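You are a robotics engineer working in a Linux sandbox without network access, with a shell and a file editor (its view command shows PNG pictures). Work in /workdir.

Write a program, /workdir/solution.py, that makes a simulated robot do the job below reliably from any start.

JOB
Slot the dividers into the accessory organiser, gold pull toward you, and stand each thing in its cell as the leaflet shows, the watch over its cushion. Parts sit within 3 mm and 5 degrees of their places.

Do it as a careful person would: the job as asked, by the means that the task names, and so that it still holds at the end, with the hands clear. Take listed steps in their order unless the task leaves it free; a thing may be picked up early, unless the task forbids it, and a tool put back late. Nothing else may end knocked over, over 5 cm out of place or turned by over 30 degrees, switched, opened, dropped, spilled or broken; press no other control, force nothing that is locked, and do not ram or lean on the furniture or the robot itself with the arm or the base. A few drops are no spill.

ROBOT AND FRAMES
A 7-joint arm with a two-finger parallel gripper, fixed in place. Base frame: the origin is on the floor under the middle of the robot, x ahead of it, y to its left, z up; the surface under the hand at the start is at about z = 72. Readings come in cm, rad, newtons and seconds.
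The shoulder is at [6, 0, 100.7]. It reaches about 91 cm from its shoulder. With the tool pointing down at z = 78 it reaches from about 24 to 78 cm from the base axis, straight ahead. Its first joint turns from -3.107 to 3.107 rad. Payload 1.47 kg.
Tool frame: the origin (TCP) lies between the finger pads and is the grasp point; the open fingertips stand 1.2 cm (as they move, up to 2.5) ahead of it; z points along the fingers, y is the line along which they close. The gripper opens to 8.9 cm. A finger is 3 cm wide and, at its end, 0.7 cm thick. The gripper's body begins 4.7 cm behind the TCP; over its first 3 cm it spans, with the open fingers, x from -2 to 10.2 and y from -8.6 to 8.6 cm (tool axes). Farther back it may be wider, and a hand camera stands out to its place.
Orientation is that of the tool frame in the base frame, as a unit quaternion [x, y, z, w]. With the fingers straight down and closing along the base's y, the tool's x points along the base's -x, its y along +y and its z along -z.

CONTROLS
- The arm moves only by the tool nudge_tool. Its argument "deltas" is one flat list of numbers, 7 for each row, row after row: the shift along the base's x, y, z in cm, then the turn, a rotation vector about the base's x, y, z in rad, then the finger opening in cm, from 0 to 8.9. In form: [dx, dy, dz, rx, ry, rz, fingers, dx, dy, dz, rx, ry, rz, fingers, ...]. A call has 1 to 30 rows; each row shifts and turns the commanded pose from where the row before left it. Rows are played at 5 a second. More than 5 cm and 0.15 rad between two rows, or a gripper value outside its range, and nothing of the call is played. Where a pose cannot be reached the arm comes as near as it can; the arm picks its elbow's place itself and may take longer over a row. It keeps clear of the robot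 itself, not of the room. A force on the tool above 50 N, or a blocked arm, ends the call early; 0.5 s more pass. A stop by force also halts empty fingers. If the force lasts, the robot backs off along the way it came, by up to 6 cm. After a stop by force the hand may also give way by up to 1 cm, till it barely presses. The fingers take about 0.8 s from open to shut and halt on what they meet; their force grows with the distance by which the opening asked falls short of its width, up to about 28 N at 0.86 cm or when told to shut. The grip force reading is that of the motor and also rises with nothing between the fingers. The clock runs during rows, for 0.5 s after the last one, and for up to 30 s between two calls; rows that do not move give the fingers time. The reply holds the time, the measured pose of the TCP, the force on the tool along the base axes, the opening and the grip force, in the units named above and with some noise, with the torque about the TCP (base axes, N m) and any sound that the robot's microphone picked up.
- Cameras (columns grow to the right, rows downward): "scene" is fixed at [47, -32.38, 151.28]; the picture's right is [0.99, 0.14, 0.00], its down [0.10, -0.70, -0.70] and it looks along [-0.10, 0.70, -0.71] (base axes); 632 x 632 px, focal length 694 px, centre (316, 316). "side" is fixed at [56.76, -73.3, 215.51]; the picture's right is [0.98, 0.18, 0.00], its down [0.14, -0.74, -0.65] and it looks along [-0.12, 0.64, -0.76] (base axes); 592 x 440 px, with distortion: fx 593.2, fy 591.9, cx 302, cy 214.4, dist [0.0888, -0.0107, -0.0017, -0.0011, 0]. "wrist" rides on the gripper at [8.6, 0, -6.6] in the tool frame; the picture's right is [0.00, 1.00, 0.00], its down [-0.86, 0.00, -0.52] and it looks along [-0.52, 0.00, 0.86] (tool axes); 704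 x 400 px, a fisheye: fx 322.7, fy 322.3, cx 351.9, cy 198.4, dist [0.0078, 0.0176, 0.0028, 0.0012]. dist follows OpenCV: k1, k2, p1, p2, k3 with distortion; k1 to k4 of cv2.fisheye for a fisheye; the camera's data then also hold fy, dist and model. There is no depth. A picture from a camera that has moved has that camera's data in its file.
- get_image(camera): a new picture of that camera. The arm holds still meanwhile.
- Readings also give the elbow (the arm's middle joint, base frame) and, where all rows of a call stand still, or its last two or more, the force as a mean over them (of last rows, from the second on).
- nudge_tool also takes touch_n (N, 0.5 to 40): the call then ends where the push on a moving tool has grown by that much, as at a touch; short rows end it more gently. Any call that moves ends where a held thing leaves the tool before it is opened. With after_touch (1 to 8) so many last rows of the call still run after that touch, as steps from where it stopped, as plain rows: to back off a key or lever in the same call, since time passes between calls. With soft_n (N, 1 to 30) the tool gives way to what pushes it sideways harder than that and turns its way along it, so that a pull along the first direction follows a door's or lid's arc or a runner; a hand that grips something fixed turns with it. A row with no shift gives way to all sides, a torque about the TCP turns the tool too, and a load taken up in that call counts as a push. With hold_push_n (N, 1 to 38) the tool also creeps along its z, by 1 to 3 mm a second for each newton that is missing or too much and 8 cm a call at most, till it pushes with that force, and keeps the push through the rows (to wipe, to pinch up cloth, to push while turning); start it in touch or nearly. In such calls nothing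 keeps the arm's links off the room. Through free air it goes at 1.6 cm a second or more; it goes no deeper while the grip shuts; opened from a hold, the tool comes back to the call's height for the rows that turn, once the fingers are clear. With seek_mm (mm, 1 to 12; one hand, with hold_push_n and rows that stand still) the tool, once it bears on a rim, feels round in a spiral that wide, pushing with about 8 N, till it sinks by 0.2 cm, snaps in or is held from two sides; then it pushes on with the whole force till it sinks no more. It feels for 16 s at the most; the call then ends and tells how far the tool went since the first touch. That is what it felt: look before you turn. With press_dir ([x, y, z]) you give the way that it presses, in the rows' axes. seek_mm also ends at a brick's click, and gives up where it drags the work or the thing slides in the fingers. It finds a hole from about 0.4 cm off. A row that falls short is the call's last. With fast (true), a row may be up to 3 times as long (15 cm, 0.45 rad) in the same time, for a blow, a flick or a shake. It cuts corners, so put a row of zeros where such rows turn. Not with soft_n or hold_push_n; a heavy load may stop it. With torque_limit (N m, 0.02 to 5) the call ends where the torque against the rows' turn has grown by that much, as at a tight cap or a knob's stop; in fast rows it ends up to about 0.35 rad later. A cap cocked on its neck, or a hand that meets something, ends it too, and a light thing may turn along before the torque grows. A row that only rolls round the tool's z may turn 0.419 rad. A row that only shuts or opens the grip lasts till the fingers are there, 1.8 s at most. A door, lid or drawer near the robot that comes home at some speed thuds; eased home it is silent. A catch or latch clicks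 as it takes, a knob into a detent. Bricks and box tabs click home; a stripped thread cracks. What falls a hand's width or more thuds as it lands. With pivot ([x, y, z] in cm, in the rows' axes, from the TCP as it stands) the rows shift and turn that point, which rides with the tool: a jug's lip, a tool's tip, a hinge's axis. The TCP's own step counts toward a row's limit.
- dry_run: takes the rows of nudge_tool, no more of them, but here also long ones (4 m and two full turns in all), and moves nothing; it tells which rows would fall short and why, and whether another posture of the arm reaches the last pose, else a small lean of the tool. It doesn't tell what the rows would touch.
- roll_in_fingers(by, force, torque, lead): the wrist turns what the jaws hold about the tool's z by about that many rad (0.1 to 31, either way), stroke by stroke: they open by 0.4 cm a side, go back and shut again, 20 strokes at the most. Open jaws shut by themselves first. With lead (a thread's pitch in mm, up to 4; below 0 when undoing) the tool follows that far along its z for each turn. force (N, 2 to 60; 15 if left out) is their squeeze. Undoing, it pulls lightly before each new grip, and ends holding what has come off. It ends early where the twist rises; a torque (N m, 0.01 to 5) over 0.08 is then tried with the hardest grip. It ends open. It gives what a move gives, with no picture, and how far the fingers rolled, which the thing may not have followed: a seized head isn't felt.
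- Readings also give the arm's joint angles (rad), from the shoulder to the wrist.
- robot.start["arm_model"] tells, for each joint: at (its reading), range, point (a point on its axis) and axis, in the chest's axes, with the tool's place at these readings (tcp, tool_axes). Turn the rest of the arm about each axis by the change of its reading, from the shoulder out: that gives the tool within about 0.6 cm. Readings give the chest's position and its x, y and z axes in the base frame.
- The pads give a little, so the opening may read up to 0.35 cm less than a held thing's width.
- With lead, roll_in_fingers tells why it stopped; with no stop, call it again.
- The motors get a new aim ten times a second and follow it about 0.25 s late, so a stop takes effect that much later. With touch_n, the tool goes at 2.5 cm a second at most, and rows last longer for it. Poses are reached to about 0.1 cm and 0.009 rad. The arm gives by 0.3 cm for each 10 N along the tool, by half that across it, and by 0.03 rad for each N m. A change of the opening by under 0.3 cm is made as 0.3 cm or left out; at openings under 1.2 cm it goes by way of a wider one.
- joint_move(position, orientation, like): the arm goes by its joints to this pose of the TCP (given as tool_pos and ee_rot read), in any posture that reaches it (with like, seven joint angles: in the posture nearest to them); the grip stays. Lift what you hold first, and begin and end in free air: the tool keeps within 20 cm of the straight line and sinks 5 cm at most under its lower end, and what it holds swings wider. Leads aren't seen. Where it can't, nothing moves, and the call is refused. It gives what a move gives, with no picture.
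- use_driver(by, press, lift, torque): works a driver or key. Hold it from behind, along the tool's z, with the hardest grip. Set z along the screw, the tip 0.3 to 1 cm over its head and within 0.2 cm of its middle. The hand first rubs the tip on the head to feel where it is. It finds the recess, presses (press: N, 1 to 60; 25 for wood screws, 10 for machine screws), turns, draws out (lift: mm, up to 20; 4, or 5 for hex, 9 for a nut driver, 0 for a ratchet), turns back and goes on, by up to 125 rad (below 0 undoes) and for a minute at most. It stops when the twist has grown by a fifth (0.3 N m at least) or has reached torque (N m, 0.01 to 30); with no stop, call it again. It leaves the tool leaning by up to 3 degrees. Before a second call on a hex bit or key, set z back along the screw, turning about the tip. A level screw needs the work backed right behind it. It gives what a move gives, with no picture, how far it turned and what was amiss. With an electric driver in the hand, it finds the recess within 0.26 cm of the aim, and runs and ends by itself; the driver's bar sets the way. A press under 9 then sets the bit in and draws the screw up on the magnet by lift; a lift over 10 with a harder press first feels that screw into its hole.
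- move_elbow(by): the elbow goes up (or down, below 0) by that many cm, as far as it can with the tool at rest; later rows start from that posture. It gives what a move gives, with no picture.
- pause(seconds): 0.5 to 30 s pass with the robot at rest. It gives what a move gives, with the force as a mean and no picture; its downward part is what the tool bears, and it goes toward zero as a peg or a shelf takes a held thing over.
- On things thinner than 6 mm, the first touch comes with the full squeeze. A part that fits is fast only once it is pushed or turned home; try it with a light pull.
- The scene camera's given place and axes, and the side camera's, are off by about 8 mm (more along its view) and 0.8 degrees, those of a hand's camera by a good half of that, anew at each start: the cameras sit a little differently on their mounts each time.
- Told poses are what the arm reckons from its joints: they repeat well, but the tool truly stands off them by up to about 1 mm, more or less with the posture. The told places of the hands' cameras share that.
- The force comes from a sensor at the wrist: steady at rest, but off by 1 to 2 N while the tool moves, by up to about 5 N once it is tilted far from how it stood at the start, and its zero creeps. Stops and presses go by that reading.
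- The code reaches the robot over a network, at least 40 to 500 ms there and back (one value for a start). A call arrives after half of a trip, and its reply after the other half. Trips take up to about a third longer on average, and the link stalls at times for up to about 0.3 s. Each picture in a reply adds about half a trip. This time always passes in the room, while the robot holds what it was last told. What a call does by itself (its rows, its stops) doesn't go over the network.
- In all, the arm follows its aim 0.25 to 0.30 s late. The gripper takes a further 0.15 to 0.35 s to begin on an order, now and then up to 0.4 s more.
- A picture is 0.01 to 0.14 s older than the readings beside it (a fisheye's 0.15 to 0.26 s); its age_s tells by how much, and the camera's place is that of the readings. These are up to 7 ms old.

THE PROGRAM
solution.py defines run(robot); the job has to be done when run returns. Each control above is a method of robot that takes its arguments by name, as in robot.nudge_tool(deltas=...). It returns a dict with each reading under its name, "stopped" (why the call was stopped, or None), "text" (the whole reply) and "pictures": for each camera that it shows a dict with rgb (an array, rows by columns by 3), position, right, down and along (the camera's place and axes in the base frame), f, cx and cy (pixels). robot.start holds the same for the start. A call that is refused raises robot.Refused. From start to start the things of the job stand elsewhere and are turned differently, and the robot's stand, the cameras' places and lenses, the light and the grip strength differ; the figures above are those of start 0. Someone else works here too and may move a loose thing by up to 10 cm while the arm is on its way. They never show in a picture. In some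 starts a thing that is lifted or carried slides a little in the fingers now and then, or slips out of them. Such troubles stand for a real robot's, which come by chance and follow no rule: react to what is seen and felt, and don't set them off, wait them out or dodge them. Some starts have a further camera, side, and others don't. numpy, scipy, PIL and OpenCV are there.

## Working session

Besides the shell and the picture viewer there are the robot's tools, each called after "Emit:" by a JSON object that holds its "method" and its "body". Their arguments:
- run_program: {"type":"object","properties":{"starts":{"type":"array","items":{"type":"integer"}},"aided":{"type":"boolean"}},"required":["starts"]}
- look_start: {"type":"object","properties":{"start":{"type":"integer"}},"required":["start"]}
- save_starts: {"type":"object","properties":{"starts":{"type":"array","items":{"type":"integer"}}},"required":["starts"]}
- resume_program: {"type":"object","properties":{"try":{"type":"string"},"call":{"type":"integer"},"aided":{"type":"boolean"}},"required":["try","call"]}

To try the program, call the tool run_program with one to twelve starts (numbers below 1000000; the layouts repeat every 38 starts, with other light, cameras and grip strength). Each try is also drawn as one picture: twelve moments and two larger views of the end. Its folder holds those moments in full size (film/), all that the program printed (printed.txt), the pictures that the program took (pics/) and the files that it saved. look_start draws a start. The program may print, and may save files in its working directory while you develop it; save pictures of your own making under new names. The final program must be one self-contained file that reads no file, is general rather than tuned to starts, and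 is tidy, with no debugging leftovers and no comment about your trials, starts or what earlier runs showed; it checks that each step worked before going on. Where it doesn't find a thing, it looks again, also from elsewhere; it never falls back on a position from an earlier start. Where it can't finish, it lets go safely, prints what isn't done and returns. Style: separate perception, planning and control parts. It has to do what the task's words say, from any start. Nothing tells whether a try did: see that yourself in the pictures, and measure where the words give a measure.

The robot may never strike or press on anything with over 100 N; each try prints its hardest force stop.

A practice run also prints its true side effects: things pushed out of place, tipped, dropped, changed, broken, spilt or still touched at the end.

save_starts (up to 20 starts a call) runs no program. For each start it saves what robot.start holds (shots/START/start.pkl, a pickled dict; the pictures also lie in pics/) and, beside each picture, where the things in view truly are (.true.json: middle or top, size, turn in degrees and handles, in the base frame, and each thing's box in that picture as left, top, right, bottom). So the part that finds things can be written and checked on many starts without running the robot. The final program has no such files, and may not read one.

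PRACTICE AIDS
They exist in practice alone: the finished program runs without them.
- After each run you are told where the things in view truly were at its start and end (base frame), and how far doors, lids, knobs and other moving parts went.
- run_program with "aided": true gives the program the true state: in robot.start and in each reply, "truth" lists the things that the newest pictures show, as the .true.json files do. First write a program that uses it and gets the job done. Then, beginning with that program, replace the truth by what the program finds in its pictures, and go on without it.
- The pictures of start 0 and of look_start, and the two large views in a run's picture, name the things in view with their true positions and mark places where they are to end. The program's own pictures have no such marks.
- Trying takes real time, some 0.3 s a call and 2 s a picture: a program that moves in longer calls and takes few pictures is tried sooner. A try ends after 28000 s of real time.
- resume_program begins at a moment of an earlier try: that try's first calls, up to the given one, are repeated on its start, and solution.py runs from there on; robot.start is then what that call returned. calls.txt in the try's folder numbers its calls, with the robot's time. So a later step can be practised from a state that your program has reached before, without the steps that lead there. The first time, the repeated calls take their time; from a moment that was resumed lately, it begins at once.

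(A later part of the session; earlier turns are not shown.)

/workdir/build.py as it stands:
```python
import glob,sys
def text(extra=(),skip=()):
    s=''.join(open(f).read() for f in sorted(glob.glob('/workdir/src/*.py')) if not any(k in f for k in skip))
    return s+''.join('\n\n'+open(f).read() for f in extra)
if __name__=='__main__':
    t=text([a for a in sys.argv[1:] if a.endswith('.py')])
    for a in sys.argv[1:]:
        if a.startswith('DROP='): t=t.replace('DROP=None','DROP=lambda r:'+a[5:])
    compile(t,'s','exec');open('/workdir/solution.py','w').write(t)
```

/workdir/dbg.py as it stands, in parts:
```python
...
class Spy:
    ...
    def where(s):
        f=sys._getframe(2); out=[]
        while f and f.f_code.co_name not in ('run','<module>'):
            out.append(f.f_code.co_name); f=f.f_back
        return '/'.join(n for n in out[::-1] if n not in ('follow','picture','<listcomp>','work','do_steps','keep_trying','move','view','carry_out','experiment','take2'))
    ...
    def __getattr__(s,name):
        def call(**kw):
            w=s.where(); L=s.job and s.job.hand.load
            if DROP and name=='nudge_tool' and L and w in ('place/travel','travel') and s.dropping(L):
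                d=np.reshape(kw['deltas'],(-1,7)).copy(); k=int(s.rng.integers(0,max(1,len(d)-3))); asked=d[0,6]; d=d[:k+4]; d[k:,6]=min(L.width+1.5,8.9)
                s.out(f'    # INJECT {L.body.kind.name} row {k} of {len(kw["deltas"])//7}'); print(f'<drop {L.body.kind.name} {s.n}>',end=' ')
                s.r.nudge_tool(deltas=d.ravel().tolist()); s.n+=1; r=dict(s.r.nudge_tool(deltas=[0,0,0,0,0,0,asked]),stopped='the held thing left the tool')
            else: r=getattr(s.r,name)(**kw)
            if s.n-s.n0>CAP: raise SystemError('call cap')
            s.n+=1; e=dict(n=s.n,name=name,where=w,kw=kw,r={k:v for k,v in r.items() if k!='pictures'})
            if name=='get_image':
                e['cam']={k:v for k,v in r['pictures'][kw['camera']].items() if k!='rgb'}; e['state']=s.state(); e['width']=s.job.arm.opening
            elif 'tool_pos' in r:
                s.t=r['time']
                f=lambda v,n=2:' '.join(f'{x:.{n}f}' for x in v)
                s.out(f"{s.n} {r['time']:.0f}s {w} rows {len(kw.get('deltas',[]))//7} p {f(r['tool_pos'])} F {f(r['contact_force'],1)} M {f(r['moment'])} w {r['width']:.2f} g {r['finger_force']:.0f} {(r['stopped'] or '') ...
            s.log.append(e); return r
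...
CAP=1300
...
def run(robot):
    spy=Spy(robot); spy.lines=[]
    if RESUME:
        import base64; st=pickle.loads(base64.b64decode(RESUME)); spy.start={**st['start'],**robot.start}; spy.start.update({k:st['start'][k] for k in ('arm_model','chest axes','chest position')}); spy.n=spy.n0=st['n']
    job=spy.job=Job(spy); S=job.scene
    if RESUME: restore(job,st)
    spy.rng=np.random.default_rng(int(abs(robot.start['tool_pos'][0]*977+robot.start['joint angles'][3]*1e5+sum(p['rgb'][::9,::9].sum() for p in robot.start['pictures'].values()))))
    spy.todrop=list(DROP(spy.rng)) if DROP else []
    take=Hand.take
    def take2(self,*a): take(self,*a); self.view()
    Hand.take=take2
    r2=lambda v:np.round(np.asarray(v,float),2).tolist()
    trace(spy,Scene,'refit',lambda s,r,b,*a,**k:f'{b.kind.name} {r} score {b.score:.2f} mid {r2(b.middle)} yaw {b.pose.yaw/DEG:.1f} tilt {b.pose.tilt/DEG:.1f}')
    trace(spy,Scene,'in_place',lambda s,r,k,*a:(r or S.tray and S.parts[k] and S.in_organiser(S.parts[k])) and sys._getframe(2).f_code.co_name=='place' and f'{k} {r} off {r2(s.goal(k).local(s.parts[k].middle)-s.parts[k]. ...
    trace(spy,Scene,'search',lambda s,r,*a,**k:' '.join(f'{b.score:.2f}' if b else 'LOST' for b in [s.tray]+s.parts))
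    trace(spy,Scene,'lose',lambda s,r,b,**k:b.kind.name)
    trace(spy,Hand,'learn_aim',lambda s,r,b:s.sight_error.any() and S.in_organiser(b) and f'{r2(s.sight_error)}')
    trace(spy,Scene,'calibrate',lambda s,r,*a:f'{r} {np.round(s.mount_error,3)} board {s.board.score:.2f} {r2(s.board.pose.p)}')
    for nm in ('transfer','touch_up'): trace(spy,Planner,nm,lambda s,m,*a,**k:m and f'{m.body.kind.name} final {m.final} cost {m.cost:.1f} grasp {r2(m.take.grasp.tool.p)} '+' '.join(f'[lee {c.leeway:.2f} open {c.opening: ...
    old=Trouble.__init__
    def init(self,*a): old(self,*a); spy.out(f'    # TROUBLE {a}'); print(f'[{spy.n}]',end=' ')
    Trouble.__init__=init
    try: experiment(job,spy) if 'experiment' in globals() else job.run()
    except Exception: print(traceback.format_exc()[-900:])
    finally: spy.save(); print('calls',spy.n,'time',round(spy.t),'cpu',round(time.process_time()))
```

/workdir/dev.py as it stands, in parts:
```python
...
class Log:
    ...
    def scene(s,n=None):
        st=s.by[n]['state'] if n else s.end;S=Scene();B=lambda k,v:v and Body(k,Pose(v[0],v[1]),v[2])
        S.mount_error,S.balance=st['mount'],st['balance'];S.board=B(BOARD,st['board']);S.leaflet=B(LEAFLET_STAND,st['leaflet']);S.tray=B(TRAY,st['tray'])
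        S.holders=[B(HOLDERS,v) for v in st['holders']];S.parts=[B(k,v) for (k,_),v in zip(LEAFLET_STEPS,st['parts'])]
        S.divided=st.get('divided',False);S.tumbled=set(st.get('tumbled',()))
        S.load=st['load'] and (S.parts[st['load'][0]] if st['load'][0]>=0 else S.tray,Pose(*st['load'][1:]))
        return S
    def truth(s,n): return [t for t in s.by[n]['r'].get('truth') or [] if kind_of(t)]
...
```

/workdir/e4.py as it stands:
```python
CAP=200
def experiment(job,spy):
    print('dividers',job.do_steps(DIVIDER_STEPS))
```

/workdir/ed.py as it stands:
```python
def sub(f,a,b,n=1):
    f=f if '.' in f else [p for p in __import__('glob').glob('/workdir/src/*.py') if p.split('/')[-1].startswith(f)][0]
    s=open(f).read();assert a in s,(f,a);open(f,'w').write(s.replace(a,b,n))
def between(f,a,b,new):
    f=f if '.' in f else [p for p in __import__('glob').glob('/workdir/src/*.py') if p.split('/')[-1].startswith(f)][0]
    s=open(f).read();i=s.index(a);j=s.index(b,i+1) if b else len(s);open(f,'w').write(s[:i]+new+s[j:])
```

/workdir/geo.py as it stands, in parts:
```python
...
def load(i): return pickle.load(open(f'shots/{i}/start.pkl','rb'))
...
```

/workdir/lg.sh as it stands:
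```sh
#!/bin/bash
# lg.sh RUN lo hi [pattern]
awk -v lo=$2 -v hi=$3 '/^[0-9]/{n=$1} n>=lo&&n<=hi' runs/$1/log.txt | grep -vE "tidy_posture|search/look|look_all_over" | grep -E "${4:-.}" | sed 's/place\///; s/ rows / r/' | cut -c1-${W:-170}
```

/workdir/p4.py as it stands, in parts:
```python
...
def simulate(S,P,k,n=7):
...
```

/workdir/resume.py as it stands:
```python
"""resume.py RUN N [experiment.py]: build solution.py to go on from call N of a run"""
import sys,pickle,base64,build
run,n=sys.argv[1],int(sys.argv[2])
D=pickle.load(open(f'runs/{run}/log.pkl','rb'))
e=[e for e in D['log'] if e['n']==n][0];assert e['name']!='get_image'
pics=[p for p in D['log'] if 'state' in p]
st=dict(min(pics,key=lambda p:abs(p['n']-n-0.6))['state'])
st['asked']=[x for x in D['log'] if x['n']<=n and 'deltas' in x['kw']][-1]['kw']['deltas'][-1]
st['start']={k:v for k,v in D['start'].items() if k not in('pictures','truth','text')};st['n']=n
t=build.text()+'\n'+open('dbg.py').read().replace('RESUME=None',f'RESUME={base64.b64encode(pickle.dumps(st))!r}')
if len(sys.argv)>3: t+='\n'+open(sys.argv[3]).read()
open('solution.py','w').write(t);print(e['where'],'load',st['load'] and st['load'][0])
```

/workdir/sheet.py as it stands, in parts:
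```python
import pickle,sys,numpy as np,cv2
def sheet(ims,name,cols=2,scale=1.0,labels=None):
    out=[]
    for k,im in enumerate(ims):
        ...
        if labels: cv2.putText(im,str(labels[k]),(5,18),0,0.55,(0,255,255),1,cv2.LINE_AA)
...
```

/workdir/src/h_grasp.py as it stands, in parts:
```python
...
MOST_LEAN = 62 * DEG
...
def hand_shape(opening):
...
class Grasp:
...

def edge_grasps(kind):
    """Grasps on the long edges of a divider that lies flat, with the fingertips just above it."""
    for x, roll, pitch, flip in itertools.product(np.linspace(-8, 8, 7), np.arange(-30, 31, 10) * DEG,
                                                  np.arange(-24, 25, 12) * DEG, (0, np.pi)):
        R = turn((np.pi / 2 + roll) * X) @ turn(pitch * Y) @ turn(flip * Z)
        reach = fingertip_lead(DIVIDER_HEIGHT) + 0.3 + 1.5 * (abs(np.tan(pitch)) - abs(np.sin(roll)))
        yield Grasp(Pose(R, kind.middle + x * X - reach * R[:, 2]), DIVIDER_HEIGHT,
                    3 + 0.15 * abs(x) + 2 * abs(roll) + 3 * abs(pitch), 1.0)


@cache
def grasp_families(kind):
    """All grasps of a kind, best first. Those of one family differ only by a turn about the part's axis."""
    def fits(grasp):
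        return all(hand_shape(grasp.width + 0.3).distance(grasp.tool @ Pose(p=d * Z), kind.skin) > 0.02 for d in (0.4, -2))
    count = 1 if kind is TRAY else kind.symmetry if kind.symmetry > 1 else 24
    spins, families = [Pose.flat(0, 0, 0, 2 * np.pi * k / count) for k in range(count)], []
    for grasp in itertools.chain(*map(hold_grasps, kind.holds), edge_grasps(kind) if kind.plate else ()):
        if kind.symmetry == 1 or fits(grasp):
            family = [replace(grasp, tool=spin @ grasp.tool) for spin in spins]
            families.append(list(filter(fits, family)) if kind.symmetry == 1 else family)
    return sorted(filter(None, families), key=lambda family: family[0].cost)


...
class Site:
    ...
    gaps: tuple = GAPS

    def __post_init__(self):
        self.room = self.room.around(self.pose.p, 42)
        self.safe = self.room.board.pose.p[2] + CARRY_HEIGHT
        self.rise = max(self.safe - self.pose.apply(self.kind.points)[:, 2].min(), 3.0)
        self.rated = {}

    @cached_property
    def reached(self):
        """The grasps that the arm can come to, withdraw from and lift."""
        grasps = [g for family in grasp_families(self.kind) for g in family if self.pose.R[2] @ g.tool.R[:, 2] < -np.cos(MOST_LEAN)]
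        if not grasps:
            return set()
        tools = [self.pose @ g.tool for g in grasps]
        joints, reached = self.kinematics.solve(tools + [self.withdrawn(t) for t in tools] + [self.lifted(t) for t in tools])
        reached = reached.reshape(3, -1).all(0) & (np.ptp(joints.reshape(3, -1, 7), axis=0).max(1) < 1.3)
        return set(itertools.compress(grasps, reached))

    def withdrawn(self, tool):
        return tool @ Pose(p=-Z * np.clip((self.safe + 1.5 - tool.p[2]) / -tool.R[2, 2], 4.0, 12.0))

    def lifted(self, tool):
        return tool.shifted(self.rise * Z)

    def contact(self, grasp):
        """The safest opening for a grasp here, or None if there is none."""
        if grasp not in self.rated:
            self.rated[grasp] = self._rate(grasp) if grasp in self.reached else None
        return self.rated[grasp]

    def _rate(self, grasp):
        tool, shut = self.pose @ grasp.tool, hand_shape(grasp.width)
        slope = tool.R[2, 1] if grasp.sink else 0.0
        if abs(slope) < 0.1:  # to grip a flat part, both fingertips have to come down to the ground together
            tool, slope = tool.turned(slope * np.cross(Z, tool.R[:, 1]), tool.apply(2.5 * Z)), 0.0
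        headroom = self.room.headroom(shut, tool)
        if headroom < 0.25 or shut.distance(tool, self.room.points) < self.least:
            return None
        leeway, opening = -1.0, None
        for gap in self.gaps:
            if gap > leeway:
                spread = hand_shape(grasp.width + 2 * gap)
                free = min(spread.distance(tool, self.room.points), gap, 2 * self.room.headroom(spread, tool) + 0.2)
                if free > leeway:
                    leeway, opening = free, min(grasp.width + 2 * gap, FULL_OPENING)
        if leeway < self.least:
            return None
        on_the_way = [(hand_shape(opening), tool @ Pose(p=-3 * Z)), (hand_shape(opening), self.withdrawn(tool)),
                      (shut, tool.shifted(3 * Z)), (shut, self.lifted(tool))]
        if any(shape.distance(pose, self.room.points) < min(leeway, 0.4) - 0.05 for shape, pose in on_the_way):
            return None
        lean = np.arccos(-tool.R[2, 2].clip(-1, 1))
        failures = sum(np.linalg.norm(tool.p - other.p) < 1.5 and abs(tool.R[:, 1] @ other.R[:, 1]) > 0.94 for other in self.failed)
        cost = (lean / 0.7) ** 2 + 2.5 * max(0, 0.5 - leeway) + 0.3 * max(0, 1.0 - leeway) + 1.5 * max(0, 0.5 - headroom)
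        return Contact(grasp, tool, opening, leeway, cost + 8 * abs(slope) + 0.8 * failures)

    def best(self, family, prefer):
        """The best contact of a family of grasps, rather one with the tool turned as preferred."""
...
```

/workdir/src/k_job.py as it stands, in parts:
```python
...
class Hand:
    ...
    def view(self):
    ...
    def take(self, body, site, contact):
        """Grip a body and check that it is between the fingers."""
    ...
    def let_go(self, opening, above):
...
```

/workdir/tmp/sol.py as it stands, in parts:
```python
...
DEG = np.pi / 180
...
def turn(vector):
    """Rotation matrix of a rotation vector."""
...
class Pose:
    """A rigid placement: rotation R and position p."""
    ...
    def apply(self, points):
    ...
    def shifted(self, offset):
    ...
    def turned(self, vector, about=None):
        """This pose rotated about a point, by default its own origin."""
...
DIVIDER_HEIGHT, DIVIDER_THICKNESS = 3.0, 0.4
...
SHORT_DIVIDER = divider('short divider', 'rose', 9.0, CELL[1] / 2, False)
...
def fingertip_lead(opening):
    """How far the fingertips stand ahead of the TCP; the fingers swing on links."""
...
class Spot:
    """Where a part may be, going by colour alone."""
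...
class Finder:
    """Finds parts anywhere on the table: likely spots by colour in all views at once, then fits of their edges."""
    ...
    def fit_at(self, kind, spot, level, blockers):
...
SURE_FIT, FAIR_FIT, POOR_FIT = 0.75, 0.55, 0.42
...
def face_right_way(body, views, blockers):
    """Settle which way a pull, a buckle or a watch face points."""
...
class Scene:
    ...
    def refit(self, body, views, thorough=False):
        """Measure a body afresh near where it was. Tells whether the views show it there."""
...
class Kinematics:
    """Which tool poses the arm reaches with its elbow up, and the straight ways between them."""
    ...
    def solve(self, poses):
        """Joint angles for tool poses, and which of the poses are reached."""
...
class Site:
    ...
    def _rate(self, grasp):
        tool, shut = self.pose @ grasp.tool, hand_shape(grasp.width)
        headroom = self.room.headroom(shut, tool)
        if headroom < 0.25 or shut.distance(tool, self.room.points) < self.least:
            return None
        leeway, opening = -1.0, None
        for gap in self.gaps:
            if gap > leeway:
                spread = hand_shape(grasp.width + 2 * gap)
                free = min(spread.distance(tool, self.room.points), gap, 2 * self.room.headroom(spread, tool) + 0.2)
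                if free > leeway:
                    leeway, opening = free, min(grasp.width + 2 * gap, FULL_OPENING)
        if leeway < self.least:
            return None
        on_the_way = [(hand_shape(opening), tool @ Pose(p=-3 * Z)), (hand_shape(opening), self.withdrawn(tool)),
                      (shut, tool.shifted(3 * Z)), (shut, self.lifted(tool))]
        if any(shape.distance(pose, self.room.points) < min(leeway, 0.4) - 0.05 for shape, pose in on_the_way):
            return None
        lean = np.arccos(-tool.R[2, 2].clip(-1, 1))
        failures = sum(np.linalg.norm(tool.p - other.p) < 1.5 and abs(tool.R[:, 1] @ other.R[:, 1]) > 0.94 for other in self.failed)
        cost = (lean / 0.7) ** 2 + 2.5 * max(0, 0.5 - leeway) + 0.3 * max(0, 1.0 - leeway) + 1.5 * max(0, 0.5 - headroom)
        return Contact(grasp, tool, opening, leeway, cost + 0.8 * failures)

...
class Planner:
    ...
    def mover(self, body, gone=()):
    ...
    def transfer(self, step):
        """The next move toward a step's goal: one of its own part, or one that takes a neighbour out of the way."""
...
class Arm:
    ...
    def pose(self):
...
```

```bash
cd /workdir && cat dev.py p4.py v5.py; W=220 ./lg.sh 020_start2 672 700 "refit short"; python3 - <<'EOF'
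import pickle
D=pickle.load(open('runs/020_start2/log.pkl','rb'))
for e in D['log']:
    if e['name']=='get_image' and e['r'].get('truth'):
        t=[t for t in e['r']['truth'] if 'short' in t['name'] and (t.get('middle') or t.get('top'))[0]<15]
        if t and e['n']%5==0: print(e['n'],t[0])
EOF
```

```text
import build,pickle,sys,time,types
open('/workdir/tmp/sol.py','w').write(build.text());sys.path.insert(0,'/workdir/tmp')
import sol
from sol import *
from sheet import sheet
np.set_printoptions(precision=2,suppress=True,linewidth=200)
NAMES={'coiled tan belt':0,'amber scent bottle':1,'coiled navy belt':2,'red nail varnish':3,'watch cushion':4,'white nail varnish':5,'purple ring case':6,'green balm pot':7,'teal ring case':8,'gold bangle watch':9}
THINGS=[k for k,_ in LEAFLET_STEPS[4:]]
def kind_of(t):
    n=t['name']
    return THINGS[NAMES[n]] if n in NAMES else {'accessory organiser':TRAY,'long divider':LONG_DIVIDER,'short divider':SHORT_DIVIDER}.get(n)
def true_body(t,kind=None):
    k=kind or kind_of(t);R=turn(t['yaw']*DEG*Z)
    off={'organiser':-0.65,'watch':-0.25}.get(k.name,0)
    return Body(k,Pose(R,np.array(t['centre'])-R@(k.middle+off*Y)))
def overlay(view,bodies,r=None,size=310,at=None,gamma=0.7):
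    im=(255*(view.rgb[:,:,::-1]/255.)**gamma).astype('u1')
    if r:
        c=view.project(bodies[0].middle if at is None else at);s=size/(2*r);o=c-r
        im=cv2.warpAffine(im,np.array([[s,0,-o[0]*s],[0,s,-o[1]*s]]),(size,size),flags=cv2.INTER_CUBIC)
    else:
        s=size;o=np.zeros(2);im=cv2.warpAffine(im,np.array([[s,0,0],[0,s,0.]]),(int(im.shape[1]*s),int(im.shape[0]*s)),flags=cv2.INTER_CUBIC)
    for b in bodies:
        p,_,so,_,_=outline(b.kind,b.pose.local(view.eye),4/322)
        uv=view.project(b.pose.apply(p))
        for q,k,ok in zip(uv,so,view.sees(uv)):
            if ok: cv2.circle(im,((q-o)*s*16).astype(int),14,(0,255,0) if k>=0 else (255,255,0),-1,cv2.LINE_AA,4)
    return im
import os,glob
def survey(run):
    S=pickle.load(open(run+'/survey.pkl','rb'))
    V=[View(s['pic'],s['width']) for s in S['shots']]
    f=run+'/cal.pkl'
    if not os.path.exists(f): pickle.dump(calibrate_mount(V),open(f,'wb'))
    e,cloud=pickle.load(open(f,'rb'))
    for v in V: v.correct(e,np.zeros(3))
    T={}
    for s in S['shots']:
        for t in s['truth'] or []: T[(t['name'],tuple(t['centre']))]=t
    return S['start'],V,cloud,list(T.values()),e
def true_board(T):
    D=[t for t in T if 'divider' in t['name']];yaw=D[0]['yaw']*DEG
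    c=np.mean([d['centre'][:2] for d in D],0)+28*np.array([np.cos(yaw),np.sin(yaw)])
    return Pose.flat(*c,72.9,yaw)
def ortho(V,frame,half,pitch):
    P=Plan(frame,half,pitch);A=[]
    for v in V:
        c,ok=P.look_up(v,v.rgb.astype('f4'));c[~ok]=np.nan;A.append(c)
    return np.nan_to_num(np.nanmedian(A,0))[::-1,:,::-1].astype('u1').copy()
def prepared(run):
    st,V,cloud,T,e=survey(run)
    kinds={k.name:k for k in [TRAY]+[k for k,_ in LEAFLET_STEPS]}
    truth=[Body(kinds[n],Pose(R,p)) for n,R,p in pickle.load(open(run+'/bodies.pkl','rb'))]
    for t in T:
        if kind_of(t) and t['tilt']<2:
            o=true_body(t);k=np.argmin([np.linalg.norm(x.middle-o.middle) for x in truth]);truth[k]=o
    B=Body(BOARD,true_board(T));bal=felt_colour(V,B)
    for v in V: v.correct(e,bal)
    B=fit_body(B,V,freedom_of(B,0.7,0.3,0,0.015))
    return st,V,cloud,truth,B
def err(b,o):
    k=b.kind;d=np.linalg.norm(b.middle-o.middle)
    tilt=np.arccos(np.clip(b.pose.R[:,2]@o.pose.R[:,2],-1,1))/DEG
    sp=0 if not k.symmetry or o.pose.tilt>0.1 else wrap((o.pose.inv()@b.pose).yaw,2*np.pi/(1 if k is TRAY else k.symmetry))/DEG
    return d,tilt,sp
RUNS=[r for r in sorted(glob.glob('runs/*_start*')) if os.path.exists(r+'/bodies.pkl')]
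class Log:
    def __init__(s,run):
        run=run if run.startswith('runs') else 'runs/'+run
        s.run=run;D=pickle.load(open(run+'/log.pkl','rb'));s.log=D['log'];s.start=D['start'];s.end=D['state']
        s.pics=[e for e in s.log if e['name']=='get_image'];s.by={e['n']:e for e in s.log}
        s.files={int(os.path.basename(f).split('_')[0]):f for f in glob.glob(run+'/pics/*_wrist.*g')}
        ks=sorted(k for k in s.files if k>0)[-len(s.pics):];s.files={e['n']:s.files[k] for e,k in zip(s.pics,ks)}
    def view(s,n):
        e=s.by[n];pic=dict(e['cam'],rgb=np.ascontiguousarray(cv2.imread(s.files[n])[:,:,::-1]))
        return View(pic,e['width'],s.end['mount'],s.end['balance'])
    def scene(s,n=None):
        st=s.by[n]['state'] if n else s.end;S=Scene();B=lambda k,v:v and Body(k,Pose(v[0],v[1]),v[2])
        S.mount_error,S.balance=st['mount'],st['balance'];S.board=B(BOARD,st['board']);S.leaflet=B(LEAFLET_STAND,st['leaflet']);S.tray=B(TRAY,st['tray'])
        S.holders=[B(HOLDERS,v) for v in st['holders']];S.parts=[B(k,v) for (k,_),v in zip(LEAFLET_STEPS,st['parts'])]
        S.divided=st.get('divided',False);S.tumbled=set(st.get('tumbled',()))
        S.load=st['load'] and (S.parts[st['load'][0]] if st['load'][0]>=0 else S.tray,Pose(*st['load'][1:]))
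        return S
    def truth(s,n): return [t for t in s.by[n]['r'].get('truth') or [] if kind_of(t)]
    def where(s,pat): return [e['n'] for e in s.pics if pat in e['where']]
def show(ims,cols=3,scale=1.0,labels=None): sheet(ims,'tmp/a.png',cols,scale,labels)
"""offline recovery plans for the dropped dividers of run 017"""
from t15 import *
def tag(m,S):
    p=m.target.pose;t=round(p.tilt/DEG)
    k='final' if m.final else 'shelf' if S.in_organiser(Body(m.body.kind,p)) else f'tilt{t}'
    return ('scoop>' if len(m.source.gaps)==1 else 'edge>' if m.take.grasp.sink else '')+k+f' c{m.cost:.1f} lee {m.take.leeway:.1f}/{m.put.leeway:.1f}'
def simulate(S,P,k,n=7):
    out=[]
    for _ in range(n):
        t0=time.time();m=P.transfer(k)
        if not m: out.append(f'NONE({time.time()-t0:.0f}s)');break
        out.append(('' if m.body is S.parts[k] else 'CLEAR '+m.body.kind.name+' ')+tag(m,S)+f' ({time.time()-t0:.0f}s)')
        m.body.pose=m.put.tool@m.take.grasp.tool.inv()
        if m.body.kind.plate and 120<m.body.pose.tilt/DEG<150: m.body.pose=m.body.pose.turned(-45*DEG*m.body.pose.R[:,0],m.body.pose.apply((0,-0.2,3)))
        if m.body.pose.tilt<0.1 and not S.in_organiser(m.body): S.tumbled.discard(S.parts.index(m.body))
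        if m.final: break
    return ' | '.join(out)
if __name__=='__main__':
  f='tmp/dropped.pkl';D=pickle.load(open(f,'rb')) if os.path.exists(f) else {}
  for name,L,sv,cl in sets():
    if len(sys.argv)>1 and name[5:] not in sys.argv[1:]: continue
    S=L.scene(sv[1]);key=(name,cl[0])
    if key not in D:
        V=[L.view(n) for n in sv];C=[L.view(n) for n in cl[-4:]][:2];lost=[k for k in range(4) if S.parts[k] is None];T=[t for n in sv for t in L.truth(n)]
        S.search(V);D[key]={}
        for k in lost:
            if b:=S.parts[k]:
                if k==lost[-1]: S.refit(b,C,True)
                t,d,ti,ya=derr(b,T);D[key][k]=(b.pose.R,b.pose.p);print('   found',k,t['tilt'],f'{b.score:.2f} d {d:.1f} {ti:.0f} {ya:.0f}')
            else: print('   NOT FOUND',k)
        pickle.dump(D,open(f,'wb'))
    for k,v in D[key].items(): S.parts[k]=Body(LEAFLET_STEPS[k][0],Pose(*v))
    if not D[key]: continue
    k=max(D[key]);b=S.parts[k];P=Planner(Kinematics(L.start),S)
    print(name,cl[0],k,S.tray.pose.local(b.middle).round(1),round(b.pose.tilt/DEG),simulate(S,P,k),flush=True)
"""v5.py RUN:n:step ... crops around a part with the scene's fit (state after that picture)"""
from dev import *
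ims=[];Ls={}
for a in sys.argv[1:]:
    run,n,k,*r=a.split(':');L=Ls.setdefault(run,None) or Log(run);Ls[run]=L
    ns=[e['n'] for e in L.pics];i=next(i for i,x in enumerate(ns) if x>=int(n));v=L.view(ns[i]);k=int(k)
    b=next((S.parts[k] for S in (L.scene(m) for m in ns[i+1:]) if S.parts[k]),None)
    ims+=[overlay(v,[],int(r[0]) if r else 110,400,b.middle),overlay(v,[b],int(r[0]) if r else 110,400)]
    print(ns[i],L.by[ns[i]]['where'],b.middle,b.pose.tilt/DEG,[(t['centre'],t['yaw'],t['tilt']) for t in L.truth(ns[i]) if kind_of(t) is b.kind])
show(ims,4)Traceback (most recent call last):
  File "<stdin>", line 5, in <module>
TypeError: 'NoneType' object is not subscriptable
```

```bash
cd /workdir && python3 - <<'EOF'
from dev import *
L=Log('020_start2')
print(len(L.pics),[e['n'] for e in L.pics][:12],[e['n'] for e in L.pics][-8:])
for e in L.pics:
    t=[t for t in L.truth(e['n']) if 'short' in t['name'] and t['centre'][0]<15]
    if t and 'take' in e['where']: print(e['n'],t[0]['centre'],t[0]['yaw'],t[0]['tilt'],t[0].get('size'))
EOF
ls runs/020_start2/pics | head -3; ls runs/020_start2/pics | wc -l
```

```text
55 [486, 488, 490, 502, 504, 506, 508, 510, 512, 524, 526, 528] [659, 663, 665, 667, 679, 681, 683, 685]
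490 [8.7, 55.5, 73.8] -57.0 119 [18.0, 0.4, 3.0]
512 [8.7, 55.5, 73.8] -57.0 119 [18.0, 0.4, 3.0]
534 [8.7, 55.5, 73.8] -57.0 119 [18.0, 0.4, 3.0]
556 [8.2, 55.3, 73.7] -57.0 113 [18.0, 0.4, 3.0]
578 [8.2, 55.3, 73.6] -58.0 112 [18.0, 0.4, 3.0]
599 [8.2, 55.3, 73.6] -58.0 112 [18.0, 0.4, 3.0]
621 [8.2, 55.3, 73.6] -58.0 112 [18.0, 0.4, 3.0]
643 [8.2, 55.3, 73.6] -58.0 112 [18.0, 0.4, 3.0]
667 [8.2, 55.3, 73.6] -58.0 112 [18.0, 0.4, 3.0]
535_wrist.json
535_wrist.png
537_wrist.json
110
```

```bash
cd /workdir && cat > tmp/q1.py <<'EOF'
import sys; sys.path.insert(0,'/workdir')
from dev import *
import collections
L=Log('020_start2')
for n in (490,578):
    S=L.scene(n);P=Planner(Kinematics(L.start),S);k=3;M=P.mover(S.parts[k])
    t0=time.time();sh=M.shelves;print('shelves',len(sh),time.time()-t0)
    fams=[f for f in grasp_families(SHORT_DIVIDER) if f[0].sink]
    print(len(fams),collections.Counter(round(np.arcsin(f[0].tool.R[2,2])/DEG) for f in fams))
    rows=[]
    for f in fams:
        for g in f:
            c=M.source.contact(g)
            if c:
                puts=[s.best(f,np.eye(3)) for s in sh]
                rows.append((g.cost+c.cost,round(np.arcsin(g.tool.R[2,2])/DEG),g.tool.p[0].round(1),round(c.leeway,2),[p and round(p.cost,1) for p in puts]))
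    for r in sorted(rows,key=lambda r:r[0])[:14]: print(r)
EOF
python3 tmp/q1.py
```

```text
shelves 3 8.783355951309204
490 Counter({0: 70, 10: 42, -10: 42, 20: 42, -20: 42, 9: 28, -9: 28, 29: 28, -29: 28, 18: 28, -18: 28, 27: 28, -27: 28, 30: 14, -30: 14})
(np.float64(4.4471992184202715), 30, np.float64(2.7), 1.1, [None, None, None])
(np.float64(4.4471992184202715), 30, np.float64(2.7), 1.1, [None, None, None])
(np.float64(4.847199218420271), 30, np.float64(5.3), 1.1, [None, None, None])
(np.float64(4.847199218420271), 30, np.float64(5.3), 1.1, [None, None, None])
(np.float64(4.97359048619676), 30, np.float64(-5.3), 0.58, [None, None, None])
(np.float64(4.97359048619676), 30, np.float64(-5.3), 0.58, [None, None, None])
(np.float64(5.1642661049621355), 29, np.float64(2.2), 1.1, [None, None, None])
(np.float64(5.1642661049621355), 29, np.float64(2.2), 1.1, [None, None, None])
(np.float64(5.165809835864165), 29, np.float64(3.2), 1.1, [None, None, None])
(np.float64(5.165809835864165), 29, np.float64(3.2), 1.1, [None, None, None])
(np.float64(5.2215739294284065), 20, np.float64(2.7), 1.1, [None, None, None])
(np.float64(5.2215739294284065), 20, np.float64(2.7), 1.1, [None, None, None])
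(np.float64(5.247199218420271), 30, np.float64(8.0), 1.06, [None, np.float64(5.5), None])
(np.float64(5.247199218420271), 30, np.float64(8.0), 1.06, [None, np.float64(5.5), None])
shelves 3 7.612595796585083
490 Counter({0: 70, 10: 42, -10: 42, 20: 42, -20: 42, 9: 28, -9: 28, 29: 28, -29: 28, 18: 28, -18: 28, 27: 28, -27: 28, 30: 14, -30: 14})
(np.float64(4.098131700886456), 20, np.float64(2.7), 1.1, [None, None, None])
(np.float64(4.098131700886456), 20, np.float64(2.7), 1.1, [None, None, None])
(np.float64(4.498131700886456), 20, np.float64(5.3), 1.1, [None, None, None])
(np.float64(4.498131700886456), 20, np.float64(5.3), 1.1, [None, None, None])
(np.float64(4.8159651031884545), 20, np.float64(3.2), 1.1, [None, None, None])
(np.float64(4.8159651031884545), 20, np.float64(3.2), 1.1, [None, None, None])
(np.float64(4.8159758026702635), 20, np.float64(2.1), 1.1, [None, None, np.float64(4.4)])
(np.float64(4.8159758026702635), 20, np.float64(2.1), 1.1, [None, None, None])
(np.float64(4.898131700886457), 20, np.float64(8.0), 1.1, [None, np.float64(3.6), None])
(np.float64(4.898131700886457), 20, np.float64(8.0), 1.1, [None, np.float64(3.6), None])
(np.float64(4.898131700886457), 20, np.float64(-8.0), 1.1, [np.float64(3.6), None, np.float64(3.6)])
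(np.float64(4.898131700886457), 20, np.float64(-8.0), 1.1, [np.float64(3.6), None, None])
(np.float64(5.068131700886457), 20, np.float64(-5.3), 0.35, [None, None, None])
(np.float64(5.068131700886457), 20, np.float64(-5.3), 0.35, [None, None, None])
```

```bash
cd /workdir && cat > tmp/ed1.py <<'EOF'
import sys; sys.path.insert(0,'/workdir')
from ed import sub, between
between('h_', 'def edge_grasps(kind):', '@cache\ndef grasp_families', '''def edge_grasps(kind):
    """Grasps on the long edges of a divider that lies flat, with the fingertips just above it."""
    for x, pitch, flip in itertools.product(np.linspace(-8, 8, 13), np.arange(-24, 25, 12) * DEG, (0, np.pi)):
        R = turn(np.pi / 2 * X) @ turn(pitch * Y) @ turn(flip * Z)
        reach = fingertip_lead(DIVIDER_HEIGHT) + 0.3 + 1.5 * abs(np.tan(pitch))
        yield Grasp(Pose(R, kind.middle + x * X - reach * R[:, 2]), DIVIDER_HEIGHT, 3 + 0.15 * abs(x) + 3 * abs(pitch), 1.0)


''')
sub('h_', '''        tool, shut = self.pose @ grasp.tool, hand_shape(grasp.width)
        slope = tool.R[2, 1] if grasp.sink else 0.0
        if abs(slope) < 0.1:  # to grip a flat part, both fingertips have to come down to the ground together
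            tool, slope = tool.turned(slope * np.cross(Z, tool.R[:, 1]), tool.apply(2.5 * Z)), 0.0
''', '''        tool, shut = self.tool_for(grasp), hand_shape(grasp.width)
''')
sub('h_', '''cost + 8 * abs(slope) + 0.8 * failures)''', '''cost + 0.8 * failures)''')
between('h_', '    @cached_property\n    def reached(self):', '        joints, reached = self.kinematics.solve(tools +', '''    @cached_property
    def flat(self):
        """The pose of a divider after it has tipped flat about its lower edge, if it lies nearly so."""
        _, up, slope = self.pose.R[2]
        if abs(slope) > 0.75 * abs(up):
            return None
        tipped = self.pose.turned(np.arctan(slope / up) * self.pose.R[:, 0], self.pose.apply(self.kind.middle))
        return tipped.shifted(-abs(slope) * DIVIDER_HEIGHT / 2 * Z)

    def tool_for(self, grasp):
        """For a grasp on a divider's edges, both fingertips have to come down to the ground together."""
        return (self.flat if grasp.sink else self.pose) @ grasp.tool

    @cached_property
    def reached(self):
        """The grasps that the arm can come to, withdraw from and lift."""
        grasps = [g for family in grasp_families(self.kind) for g in family
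                  if (not g.sink or self.flat) and self.pose.R[2] @ g.tool.R[:, 2] < -np.cos(MOST_LEAN)]
        if not grasps:
            return set()
        tools = list(map(self.tool_for, grasps))
''')
EOF
python3 tmp/ed1.py; cat > tmp/q1.py <<'EOF'
import sys; sys.path.insert(0,'/workdir')
from p4 import *
L=Log('020_start2')
for n in (490,578):
    S=L.scene(n);P=Planner(Kinematics(L.start),S);k=3
    m=P.transfer(k);print(m.take.tool.R[2].round(2),m.take.tool.p,m.take.opening)
    print(simulate(S,P,k))
EOF
python3 tmp/q1.py; python3 p4.py
```

```text
[ 0.  0. -1.] [ 7.31 57.73 75.89] 5.2
edge>shelf c3.5 lee 1.1/0.7 (8s) | scoop>tilt0 c3.7 lee 1.0/1.0 (6s) | final c0.1 lee 1.1/1.0 (1s)
[-0.  0. -1.] [ 6.78 57.45 75.92] 5.2
edge>shelf c3.5 lee 1.1/0.7 (13s) | scoop>tilt0 c3.7 lee 1.0/1.0 (6s) | final c0.1 lee 1.1/1.0 (1s)
   found 2 5 1.17 d 0.1 0 0
start0 174 2 [-23.7   7.4   2.4] 5 final c0.9 lee 1.1/0.8 (2s)
   found 2 5 1.11 d 0.1 0 1
   found 3 71 1.07 d 0.1 1 0
start0 243 3 [-12.5  -1.6   3.7] 72 scoop>tilt0 c5.2 lee 0.5/1.1 (6s) | final c0.1 lee 1.1/1.0 (1s)
start12 103 0 [-20.9   2.4   3.6] 12 final c0.2 lee 1.1/1.0 (2s)
start12 172 1 [-21.    2.4   3.6] 12 final c2.4 lee 1.1/0.5 (2s)
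start12 233 2 [-20.1  -0.9   0.3] 86 edge>shelf c3.8 lee 0.6/0.8 (7s) | scoop>tilt0 c4.1 lee 0.9/1.1 (7s) | final c0.1 lee 1.1/1.0 (1s)
start12 302 3 [-20.1  -0.8   0.4] 87 CLEAR long divider edge>tilt90 c3.9 lee 0.3/0.5 (13s) | edge>shelf c4.0 lee 0.6/0.8 (9s) | scoop>tilt0 c3.7 lee 1.0/1.1 (6s) | final c0.1 lee 1.1/1.0 (1s)
start13 117 0 [-24.7  -9.7   1.5] 0 final c0.1 lee 1.1/1.0 (1s)
start13 186 1 [-9.5 -4.3  4.4] 96 scoop>tilt0 c5.7 lee 1.7/1.1 (6s) | final c0.1 lee 1.1/1.0 (1s)
start13 247 2 [-26.7   8.6   1.5] 0 CLEAR long divider edge>tilt90 c3.3 lee 0.5/1.1 (5s) | final c0.1 lee 1.1/1.0 (1s)
start13 302 3 [ 0.9 -0.2  4.3] 10 final c0.1 lee 1.1/1.0 (1s)
   found 0 10 1.08 d 0.1 -0 -0
start2 89 0 [-2.1  1.8  4.5] 10 final c0.1 lee 1.1/1.0 (1s)
   found 0 86 1.12 d 0.2 3 0
   found 1 87 1.18 d 0.1 2 0
start2 152 1 [-8.3 -3.   4.1] 89 edge>shelf c3.9 lee 0.3/0.8 (6s) | scoop>tilt0 c5.7 lee 0.4/1.1 (6s) | final c0.1 lee 1.1/1.0 (1s)
   found 0 86 1.13 d 0.2 3 0
   found 1 87 1.14 d 0.2 3 0
   found 2 109 1.18 d 0.1 -0 -0
start2 221 2 [-28.1  10.8   0.9] 109 CLEAR long divider edge>tilt90 c3.8 lee 0.3/0.6 (12s) | CLEAR long divider edge>tilt90 c3.4 lee 1.1/0.6 (12s) | edge>shelf c3.3 lee 1.1/0.8 (8s) | scoop>tilt0 c3.7 lee 1.0/1.0 (7s) | final c0.1 lee 1.1/1.0 (1s)
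   found 0 90 0.97 d 0.2 3 0
   found 1 87 0.93 d 0.2 2 0
   found 2 109 1.13 d 0.2 2 -0
   found 3 100 1.06 d 0.1 1 -0
start2 278 3 [-5.8 -0.2  4.4] 101 CLEAR long divider edge>tilt90 c3.1 lee 1.0/1.1 (8s) | scoop>tilt0 c2.6 lee 0.5/1.0 (5s) | final c0.4 lee 1.1/0.6 (1s)
   found 0 0 1.15 d 0.1 0 0
start3 166 0 [-21.4   2.5   2.7] 0 final c0.1 lee 0.8/1.0 (1s)
   found 0 0 1.09 d 0.2 0 -0
   found 1 90 1.14 d 0.1 -5 -0
start3 225 1 [-22.5  -8.1   0.3] 85 edge>shelf c4.1 lee 1.1/0.8 (7s) | scoop>tilt0 c3.7 lee 1.0/1.1 (5s) | final c0.1 lee 1.1/1.0 (1s)
   found 0 0 1.04 d 0.2 0 -0
   found 1 90 1.04 d 0.2 -1 -0
   found 2 3 1.13 d 0.1 0 1
start3 286 2 [-20.8  -3.1   1.7] 3 final c0.9 lee 0.6/1.1 (1s)
Still running in the background as job /tmp/bash_jobs.1000/2dcc49bd5360 (pid 7534).
```

```bash
cd /workdir && sed -i 's/print(traceback.format_exc()\[-900:\])/print(traceback.format_exc()[-(40 if spy.n-spy.n0>=CAP else 900):])/' dbg.py && python3 resume.py 019_start2 484 e4.py
```

```text
place/measure/look/travel load None
```

Emit:
{"method": "resume_program", "body": {"try": "019_start2", "call": 484, "aided": true}}

```text
start 2: the program ran to its end; ended at 1385 s after 202 calls; force stops 0; side effects: none; picture: runs/021_start2/film.png
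truly, at the start (base frame, cm): accessory organiser middle [28.9, 43.0, 75.0], turned -45.0 degrees; long divider middle [1.7, 55.5, 74.4], turned -45.0 degrees; short divider middle [6.3, 60.1, 74.4], turned -45.0 degrees; long divider middle [10.9, 64.7, 74.4], turned -45.0 degrees; short divider middle [15.5, 69.3, 74.4], turned -45.0 degrees; coiled tan belt middle [47.9, 17.5, 74.9], turned 150.0 degrees; amber scent bottle middle [59.3, 30.5, 76.5], turned -55.0 degrees; coiled navy belt middle [51.8, 34.9, 74.9], turned 113.0 degrees; red nail varnish middle [32.6, 12.4, 75.6], turned -133.0 degrees; watch cushion middle [39.2, 31.4, 75.9], turned -36.0 degrees; white nail varnish middle [65.5, 25.5, 76.5], turned -90.0 degrees; purple ring case middle [64.1, 16.7, 75.2], turned 162.0 degrees; green balm pot middle [56.6, 19.6, 75.2], turned 71.0 degrees; teal ring case middle [66.6, 40.1, 74.3], turned -83.0 degrees; gold bangle watch middle [44.5, 3.4, 73.8], turned 94.0 degrees; blue felt board middle [28.6, 42.8, 73.0], turned -45.0 degrees
truly, at the end (base frame, cm): accessory organiser middle [28.9, 43.1, 75.0], turned -45.0 degrees; long divider middle [31.5, 45.7, 75.7], turned -45.0 degrees; short divider middle [4.9, 57.9, 73.1], turned 45.0 degrees; long divider middle [27.2, 41.3, 75.7], turned -45.0 degrees; short divider middle [26.9, 46.0, 75.7], turned -135.0 degrees; coiled tan belt middle [47.9, 17.5, 74.9], turned 150.0 degrees; amber scent bottle middle [59.3, 30.5, 76.5], turned -55.0 degrees; coiled navy belt middle [51.8, 34.9, 74.9], turned 113.0 degrees; red nail varnish middle [32.6, 12.4, 75.6], turned -133.0 degrees; watch cushion middle [39.2, 31.4, 75.9], turned -36.0 degrees; white nail varnish middle [65.5, 25.5, 76.5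], turned -90.0 degrees; purple ring case middle [64.1, 16.7, 75.2], turned 162.0 degrees; green balm pot middle [56.6, 19.6, 75.2], turned 71.0 degrees; teal ring case middle [66.6, 40.1, 74.3], turned -83.0 degrees; gold bangle watch middle [44.5, 3.4, 73.8], turned 94.0 degrees; blue felt board middle [28.6, 42.8, 73.0], turned -45.0 degrees
[499] short divider: the grip is wrong
[581] short divider: the grip is wrong
[605] short divider: the grip is wrong
[629] short divider: the grip is wrong
[653] short divider: the grip is wrong
[677] short divider: the grip is wrong
^^^^^^^^^^^^^^^^^
SystemError: call cap

calls 685 time 1385 cpu 91
```

```bash
cd /workdir; tail -n 14 /tmp/bash_jobs.1000/2dcc49bd5360/stdout | grep -v found; W=200 ./lg.sh 021_start2 484 612 "transfer|reach_in|take/grip|TROUBLE|refit short|lower|let_go/grip"; python3 - <<'EOF'
from dev import *
L=Log('021_start2')
for e in L.pics:
    t=[t for t in L.truth(e['n']) if 'short' in t['name']]
    if t and 'take' in e['where']: print(e['n'],[(x['centre'],x['yaw'],x['tilt']) for x in t if abs(x['centre'][2]-75.7)>.15])
EOF
```

```text
start3 351 3 [-16.4   2.2   3.3] 84 edge>shelf c3.1 lee 1.1/0.8 (9s) | scoop>tilt0 c3.7 lee 1.0/1.1 (5s) | final c0.1 lee 1.1/1.0 (1s)
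   NOT FOUND 0
start9 186 1 [16.6 20.4 -0.7] 105 NONE(100s)
start9 255 2 [-19.1  -3.    1.5] 0 final c1.0 lee 0.5/1.1 (4s)
start9 314 3 [-19.    3.5   2.5] 100 edge>shelf c3.2 lee 1.1/0.7 (16s) | scoop>tilt0 c3.8 lee 1.1/0.9 (7s) | final c0.3 lee 0.6/1.1 (1s)
    # refit short divider True score 1.20 mid [8.73, 55.48, 73.75] yaw 122.3 tilt 117.1 (0.4s)
    # transfer short divider final False cost 3.5 grasp [2.67, -2.8, 1.5] [lee 1.10 open 5.20 lean 0 p [7.3, 57.72, 75.88]] [lee 0.70 open 5.20 lean 0 p [19.77, 44.64, 80.19]] (7.5s)
491 963s take/grip r1 p 7.23 57.68 83.29 F -0.2 -0.2 -0.1 M 0.02 -0.02 -0.01 w 5.21 g 0 
492 965s take/reach_in/feel r7 p 7.22 57.65 79.87 F -0.1 -0.3 0.3 M 0.03 0.00 -0.02 w 5.21 g 0 
493 968s take/reach_in/feel r12 p 7.22 57.69 76.25 F 0.1 -0.2 0.3 M 0.01 0.02 -0.01 w 5.21 g 0 
494 973s take/reach_in/feel r24 p 7.24 57.68 75.11 F -0.1 -0.6 0.9 M 0.00 -0.02 -0.02 w 5.21 g 0 STOP 23
495 974s take/reach_in/go r1 p 7.31 57.80 75.45 F 0.0 -0.1 -0.1 M 0.00 0.01 0.00 w 5.21 g 0 
496 976s take/grip r1 p 7.38 57.75 75.39 F 0.8 0.3 0.0 M -0.06 0.14 0.00 w 2.24 g 0 
497 978s take/let_go/grip r1 p 7.30 57.75 75.39 F 0.0 -0.3 -0.1 M 0.01 0.01 -0.01 w 5.15 g 0 
    # TROUBLE ('the grip is wrong',)
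    # refit short divider False score 1.20 mid [8.73, 55.48, 73.75] yaw 122.3 tilt 117.1 (0.1s)
    # refit short divider True score 1.16 mid [8.1, 55.11, 74.43] yaw 63.7 tilt 179.8 (0.1s)
    # transfer short divider final False cost 6.0 grasp [0.61, 0.0, -1.37] [lee 0.66 open 2.60 lean 24 p [7.78, 55.63, 77.3]] [lee 0.35 open 1.10 lean 50 p [3.46, 58.55, 76.02]] (10.8s)
553 1090s take/grip r1 p 6.31 57.96 83.31 F -0.1 -0.6 0.2 M 0.05 -0.05 -0.01 w 2.60 g 0 
554 1092s take/reach_in/feel r6 p 6.99 57.06 80.93 F -0.2 -0.5 0.4 M 0.06 -0.05 0.01 w 2.60 g 0 
555 1095s take/reach_in/feel r14 p 7.75 55.67 77.31 F -0.2 -0.6 0.1 M 0.04 -0.08 0.01 w 2.60 g 0 
556 1097s take/grip r1 p 7.75 55.66 77.31 F -0.1 -0.6 0.0 M 0.02 -0.06 0.01 w 0.39 g 26 
561 1111s lower/feel r25 p 3.40 58.51 77.49 F -0.8 -1.7 0.4 M 0.09 -0.07 0.18 w 0.39 g 26 
562 1115s lower/feel r24 p 3.40 58.49 76.12 F -0.9 -1.4 1.0 M 0.07 -0.08 0.17 w 0.39 g 26 STOP 17
563 1116s lower/check_load r3 p 3.40 58.48 76.12 F -1.0 -1.5 0.6 M 0.07 -0.08 0.15 w 0.39 g 26 
564 1118s let_go/grip r1 p 3.40 58.48 76.12 F -1.0 -1.4 0.6 M 0.07 -0.07 0.15 w 1.09 g 0 
    # refit short divider True score 0.78 mid [5.29, 57.65, 74.25] yaw -134.8 tilt 139.3 (0.1s)
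    # transfer short divider final False cost 7.0 grasp [0.61, 0.0, -1.37] [lee 0.60 open 1.60 lean 46 p [3.53, 58.53, 76.43]] [lee 0.35 open 1.10 lean 50 p [3.46, 58.55, 76.02]] (11.3s)
575 1150s take/grip r1 p -3.52 59.88 83.32 F -1.0 -1.3 0.2 M 0.05 -0.13 0.11 w 1.60 g 0 
576 1153s take/reach_in/feel r12 p 0.75 59.01 79.23 F -1.1 -1.3 0.3 M 0.08 -0.12 0.13 w 1.60 g 0 
577 1156s take/reach_in/feel r14 p 3.48 58.48 76.47 F -0.9 -1.4 0.4 M 0.08 -0.10 0.14 w 1.60 g 0 
578 1158s take/grip r1 p 3.47 58.47 76.46 F -0.9 -1.3 0.5 M 0.06 -0.09 0.14 w 0.00 g 23 
579 1159s take/let_go/grip r1 p 3.47 58.47 76.46 F -1.0 -1.3 0.4 M 0.07 -0.11 0.14 w 1.60 g 0 
    # TROUBLE ('the grip is wrong',)
    # refit short divider True score 0.77 mid [5.29, 57.66, 74.22] yaw -134.8 tilt 138.2 (0.1s)
    # transfer short divider final False cost 8.6 grasp [6.81, 0.0, -1.37] [lee 0.60 open 1.60 lean 47 p [-0.85, 54.16, 76.37]] [lee 0.35 open 1.10 lean 50 p [-0.92, 54.16, 76.02]] (11.4s)
599 1201s take/grip r1 p -8.16 55.57 83.25 F -0.9 -1.4 0.5 M 0.07 -0.10 0.14 w 1.60 g 0 
600 1205s take/reach_in/feel r13 p -3.80 54.66 79.07 F -1.1 -1.3 0.4 M 0.06 -0.11 0.12 w 1.60 g 0 
601 1208s take/reach_in/feel r14 p -0.82 54.12 76.42 F -0.8 -1.3 0.3 M 0.06 -0.09 0.11 w 1.60 g 0 
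602 1210s take/grip r1 p -0.84 54.12 76.43 F -1.1 -1.2 0.6 M 0.05 -0.09 0.13 w 0.00 g 23 
603 1211s take/let_go/grip r1 p -0.84 54.12 76.44 F -1.0 -1.2 0.6 M 0.05 -0.09 0.11 w 1.60 g 0 
    # TROUBLE ('the grip is wrong',)
490 [([8.7, 55.5, 73.8], -57.0, 119)]
552 [([8.1, 55.2, 74.4], -58.0, 180)]
574 [([4.8, 57.9, 73.1], 45.0, 90)]
598 [([4.8, 57.9, 73.1], 45.0, 90)]
622 [([4.8, 57.9, 73.1], 45.0, 90)]
646 [([4.8, 57.9, 73.1], 45.0, 90)]
670 [([4.8, 57.9, 73.1], 45.0, 90)]
```

```bash
cd /workdir && cat > tmp/ed1.py <<'EOF'
import sys; sys.path.insert(0,'/workdir')
from ed import sub, between
between('f_', '''        if fit.kind.plate:
            return face_right_way(fit, views, blockers) if''', '''        fit = face_right_way(fit, views, blockers)
        if fit.kind.drum''', '''        if fit.kind.plate and fit.pose.tilt < 15 * DEG:
            return fit
        if fit.score < (1.0 if fit.kind.plate else SURE_FIT):
            finder, foot = Finder(views, self.board, self.tray), fit.pose.apply(fit.kind.points)[:, 2].min()
            place = Pose.flat(*fit.middle, np.arctan2(fit.pose.R[1, 0], fit.pose.R[0, 0]))
            others = [finder.fit_at(fit.kind, Spot(1.0, place, lying), foot, blockers) for lying in {False, fit.kind.plate}]
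            fit = max(fit, *others, key=credit)
''')
sub('k_', '''            self.scene.failed_grips.append(contact.tool)
            self.let_go(contact.opening, above)
''', '''            self.scene.note_failed_grip(body, contact.tool)
            self.let_go(contact.opening, above)
''')
sub('f_', '''    def lose(self, body, dropped=False):''', '''    def note_failed_grip(self, body, tool):
        """When a second grip at a spot fails, the body probably lies otherwise than it seemed."""
        if sum(np.linalg.norm(other.p - body.middle) < body.kind.reach + 4 for other in self.failed_grips) % 2:
            self.lose(body)
        self.failed_grips.append(tool)

    def lose(self, body, dropped=False):''')
EOF
python3 tmp/ed1.py; cat > tmp/q1.py <<'EOF'
import sys; sys.path.insert(0,'/workdir')
from p4 import *
L=Log('021_start2')
ns=[e['n'] for e in L.pics if 560<e['n']<600];print([(n,L.by[n]['where']) for n in ns])
for a in (0,6):
    S=L.scene(ns[a]);b=S.parts[3];V=[L.view(n) for n in ns[a:a+2]];t0=time.time();print(S.refit(b,V,True),b.middle,b.pose.tilt/DEG,b.score,time.time()-t0)
EOF
python3 tmp/q1.py
```

```text
[(570, 'place/measure/look'), (572, 'place/measure/look'), (574, 'place/take'), (586, 'place/measure/measure_tray/look'), (588, 'place/measure/measure_tray/look'), (590, 'place/measure/measure_tray/look'), (594, 'place/measure/look'), (596, 'place/measure/look'), (598, 'place/take')]
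False [ 5.26 57.46 74.08] 135.0436296560049 1.1623009074717126 2.8079819679260254
False [ 5.29 57.65 74.25] 139.28246480393048 0.775668632958181 1.9348301887512207
```

```bash
cd /workdir && python3 - <<'EOF'
from ed import sub
sub('dbg.py',"            if s.n-s.n0>CAP: raise SystemError('call cap')\n","")
sub('dbg.py',"            w=s.where(); L=","            if s.n-s.n0>=CAP: raise SystemError('call cap')\n            w=s.where(); L=")
EOF
ls runs/021_start2/pics/*.png | wc -l; f=$(ls runs/021_start2/pics/*_wrist.png | sort -V | tail -1); echo $f; python3 -c "
from dev import *
print(len(Log('021_start2').pics))"; rm $f; python3 tmp/q1.py
```

```text
54
runs/021_start2/pics/743_wrist.png
53
[(570, 'place/measure/look'), (572, 'place/measure/look'), (574, 'place/take'), (586, 'place/measure/measure_tray/look'), (588, 'place/measure/measure_tray/look'), (590, 'place/measure/measure_tray/look'), (594, 'place/measure/look'), (596, 'place/measure/look'), (598, 'place/take')]
True [ 4.83 57.79 73.14] 88.63363712368213 1.1928728967905045 2.77224063873291
True [ 4.87 57.77 73.19] 94.44287746422451 1.1912060897678356 2.033291816711426
```

```bash
cd /workdir && python3 build.py dbg.py "DROP=r.choice(range(4,14),3,replace=False)"
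```

```text
(no output)
```

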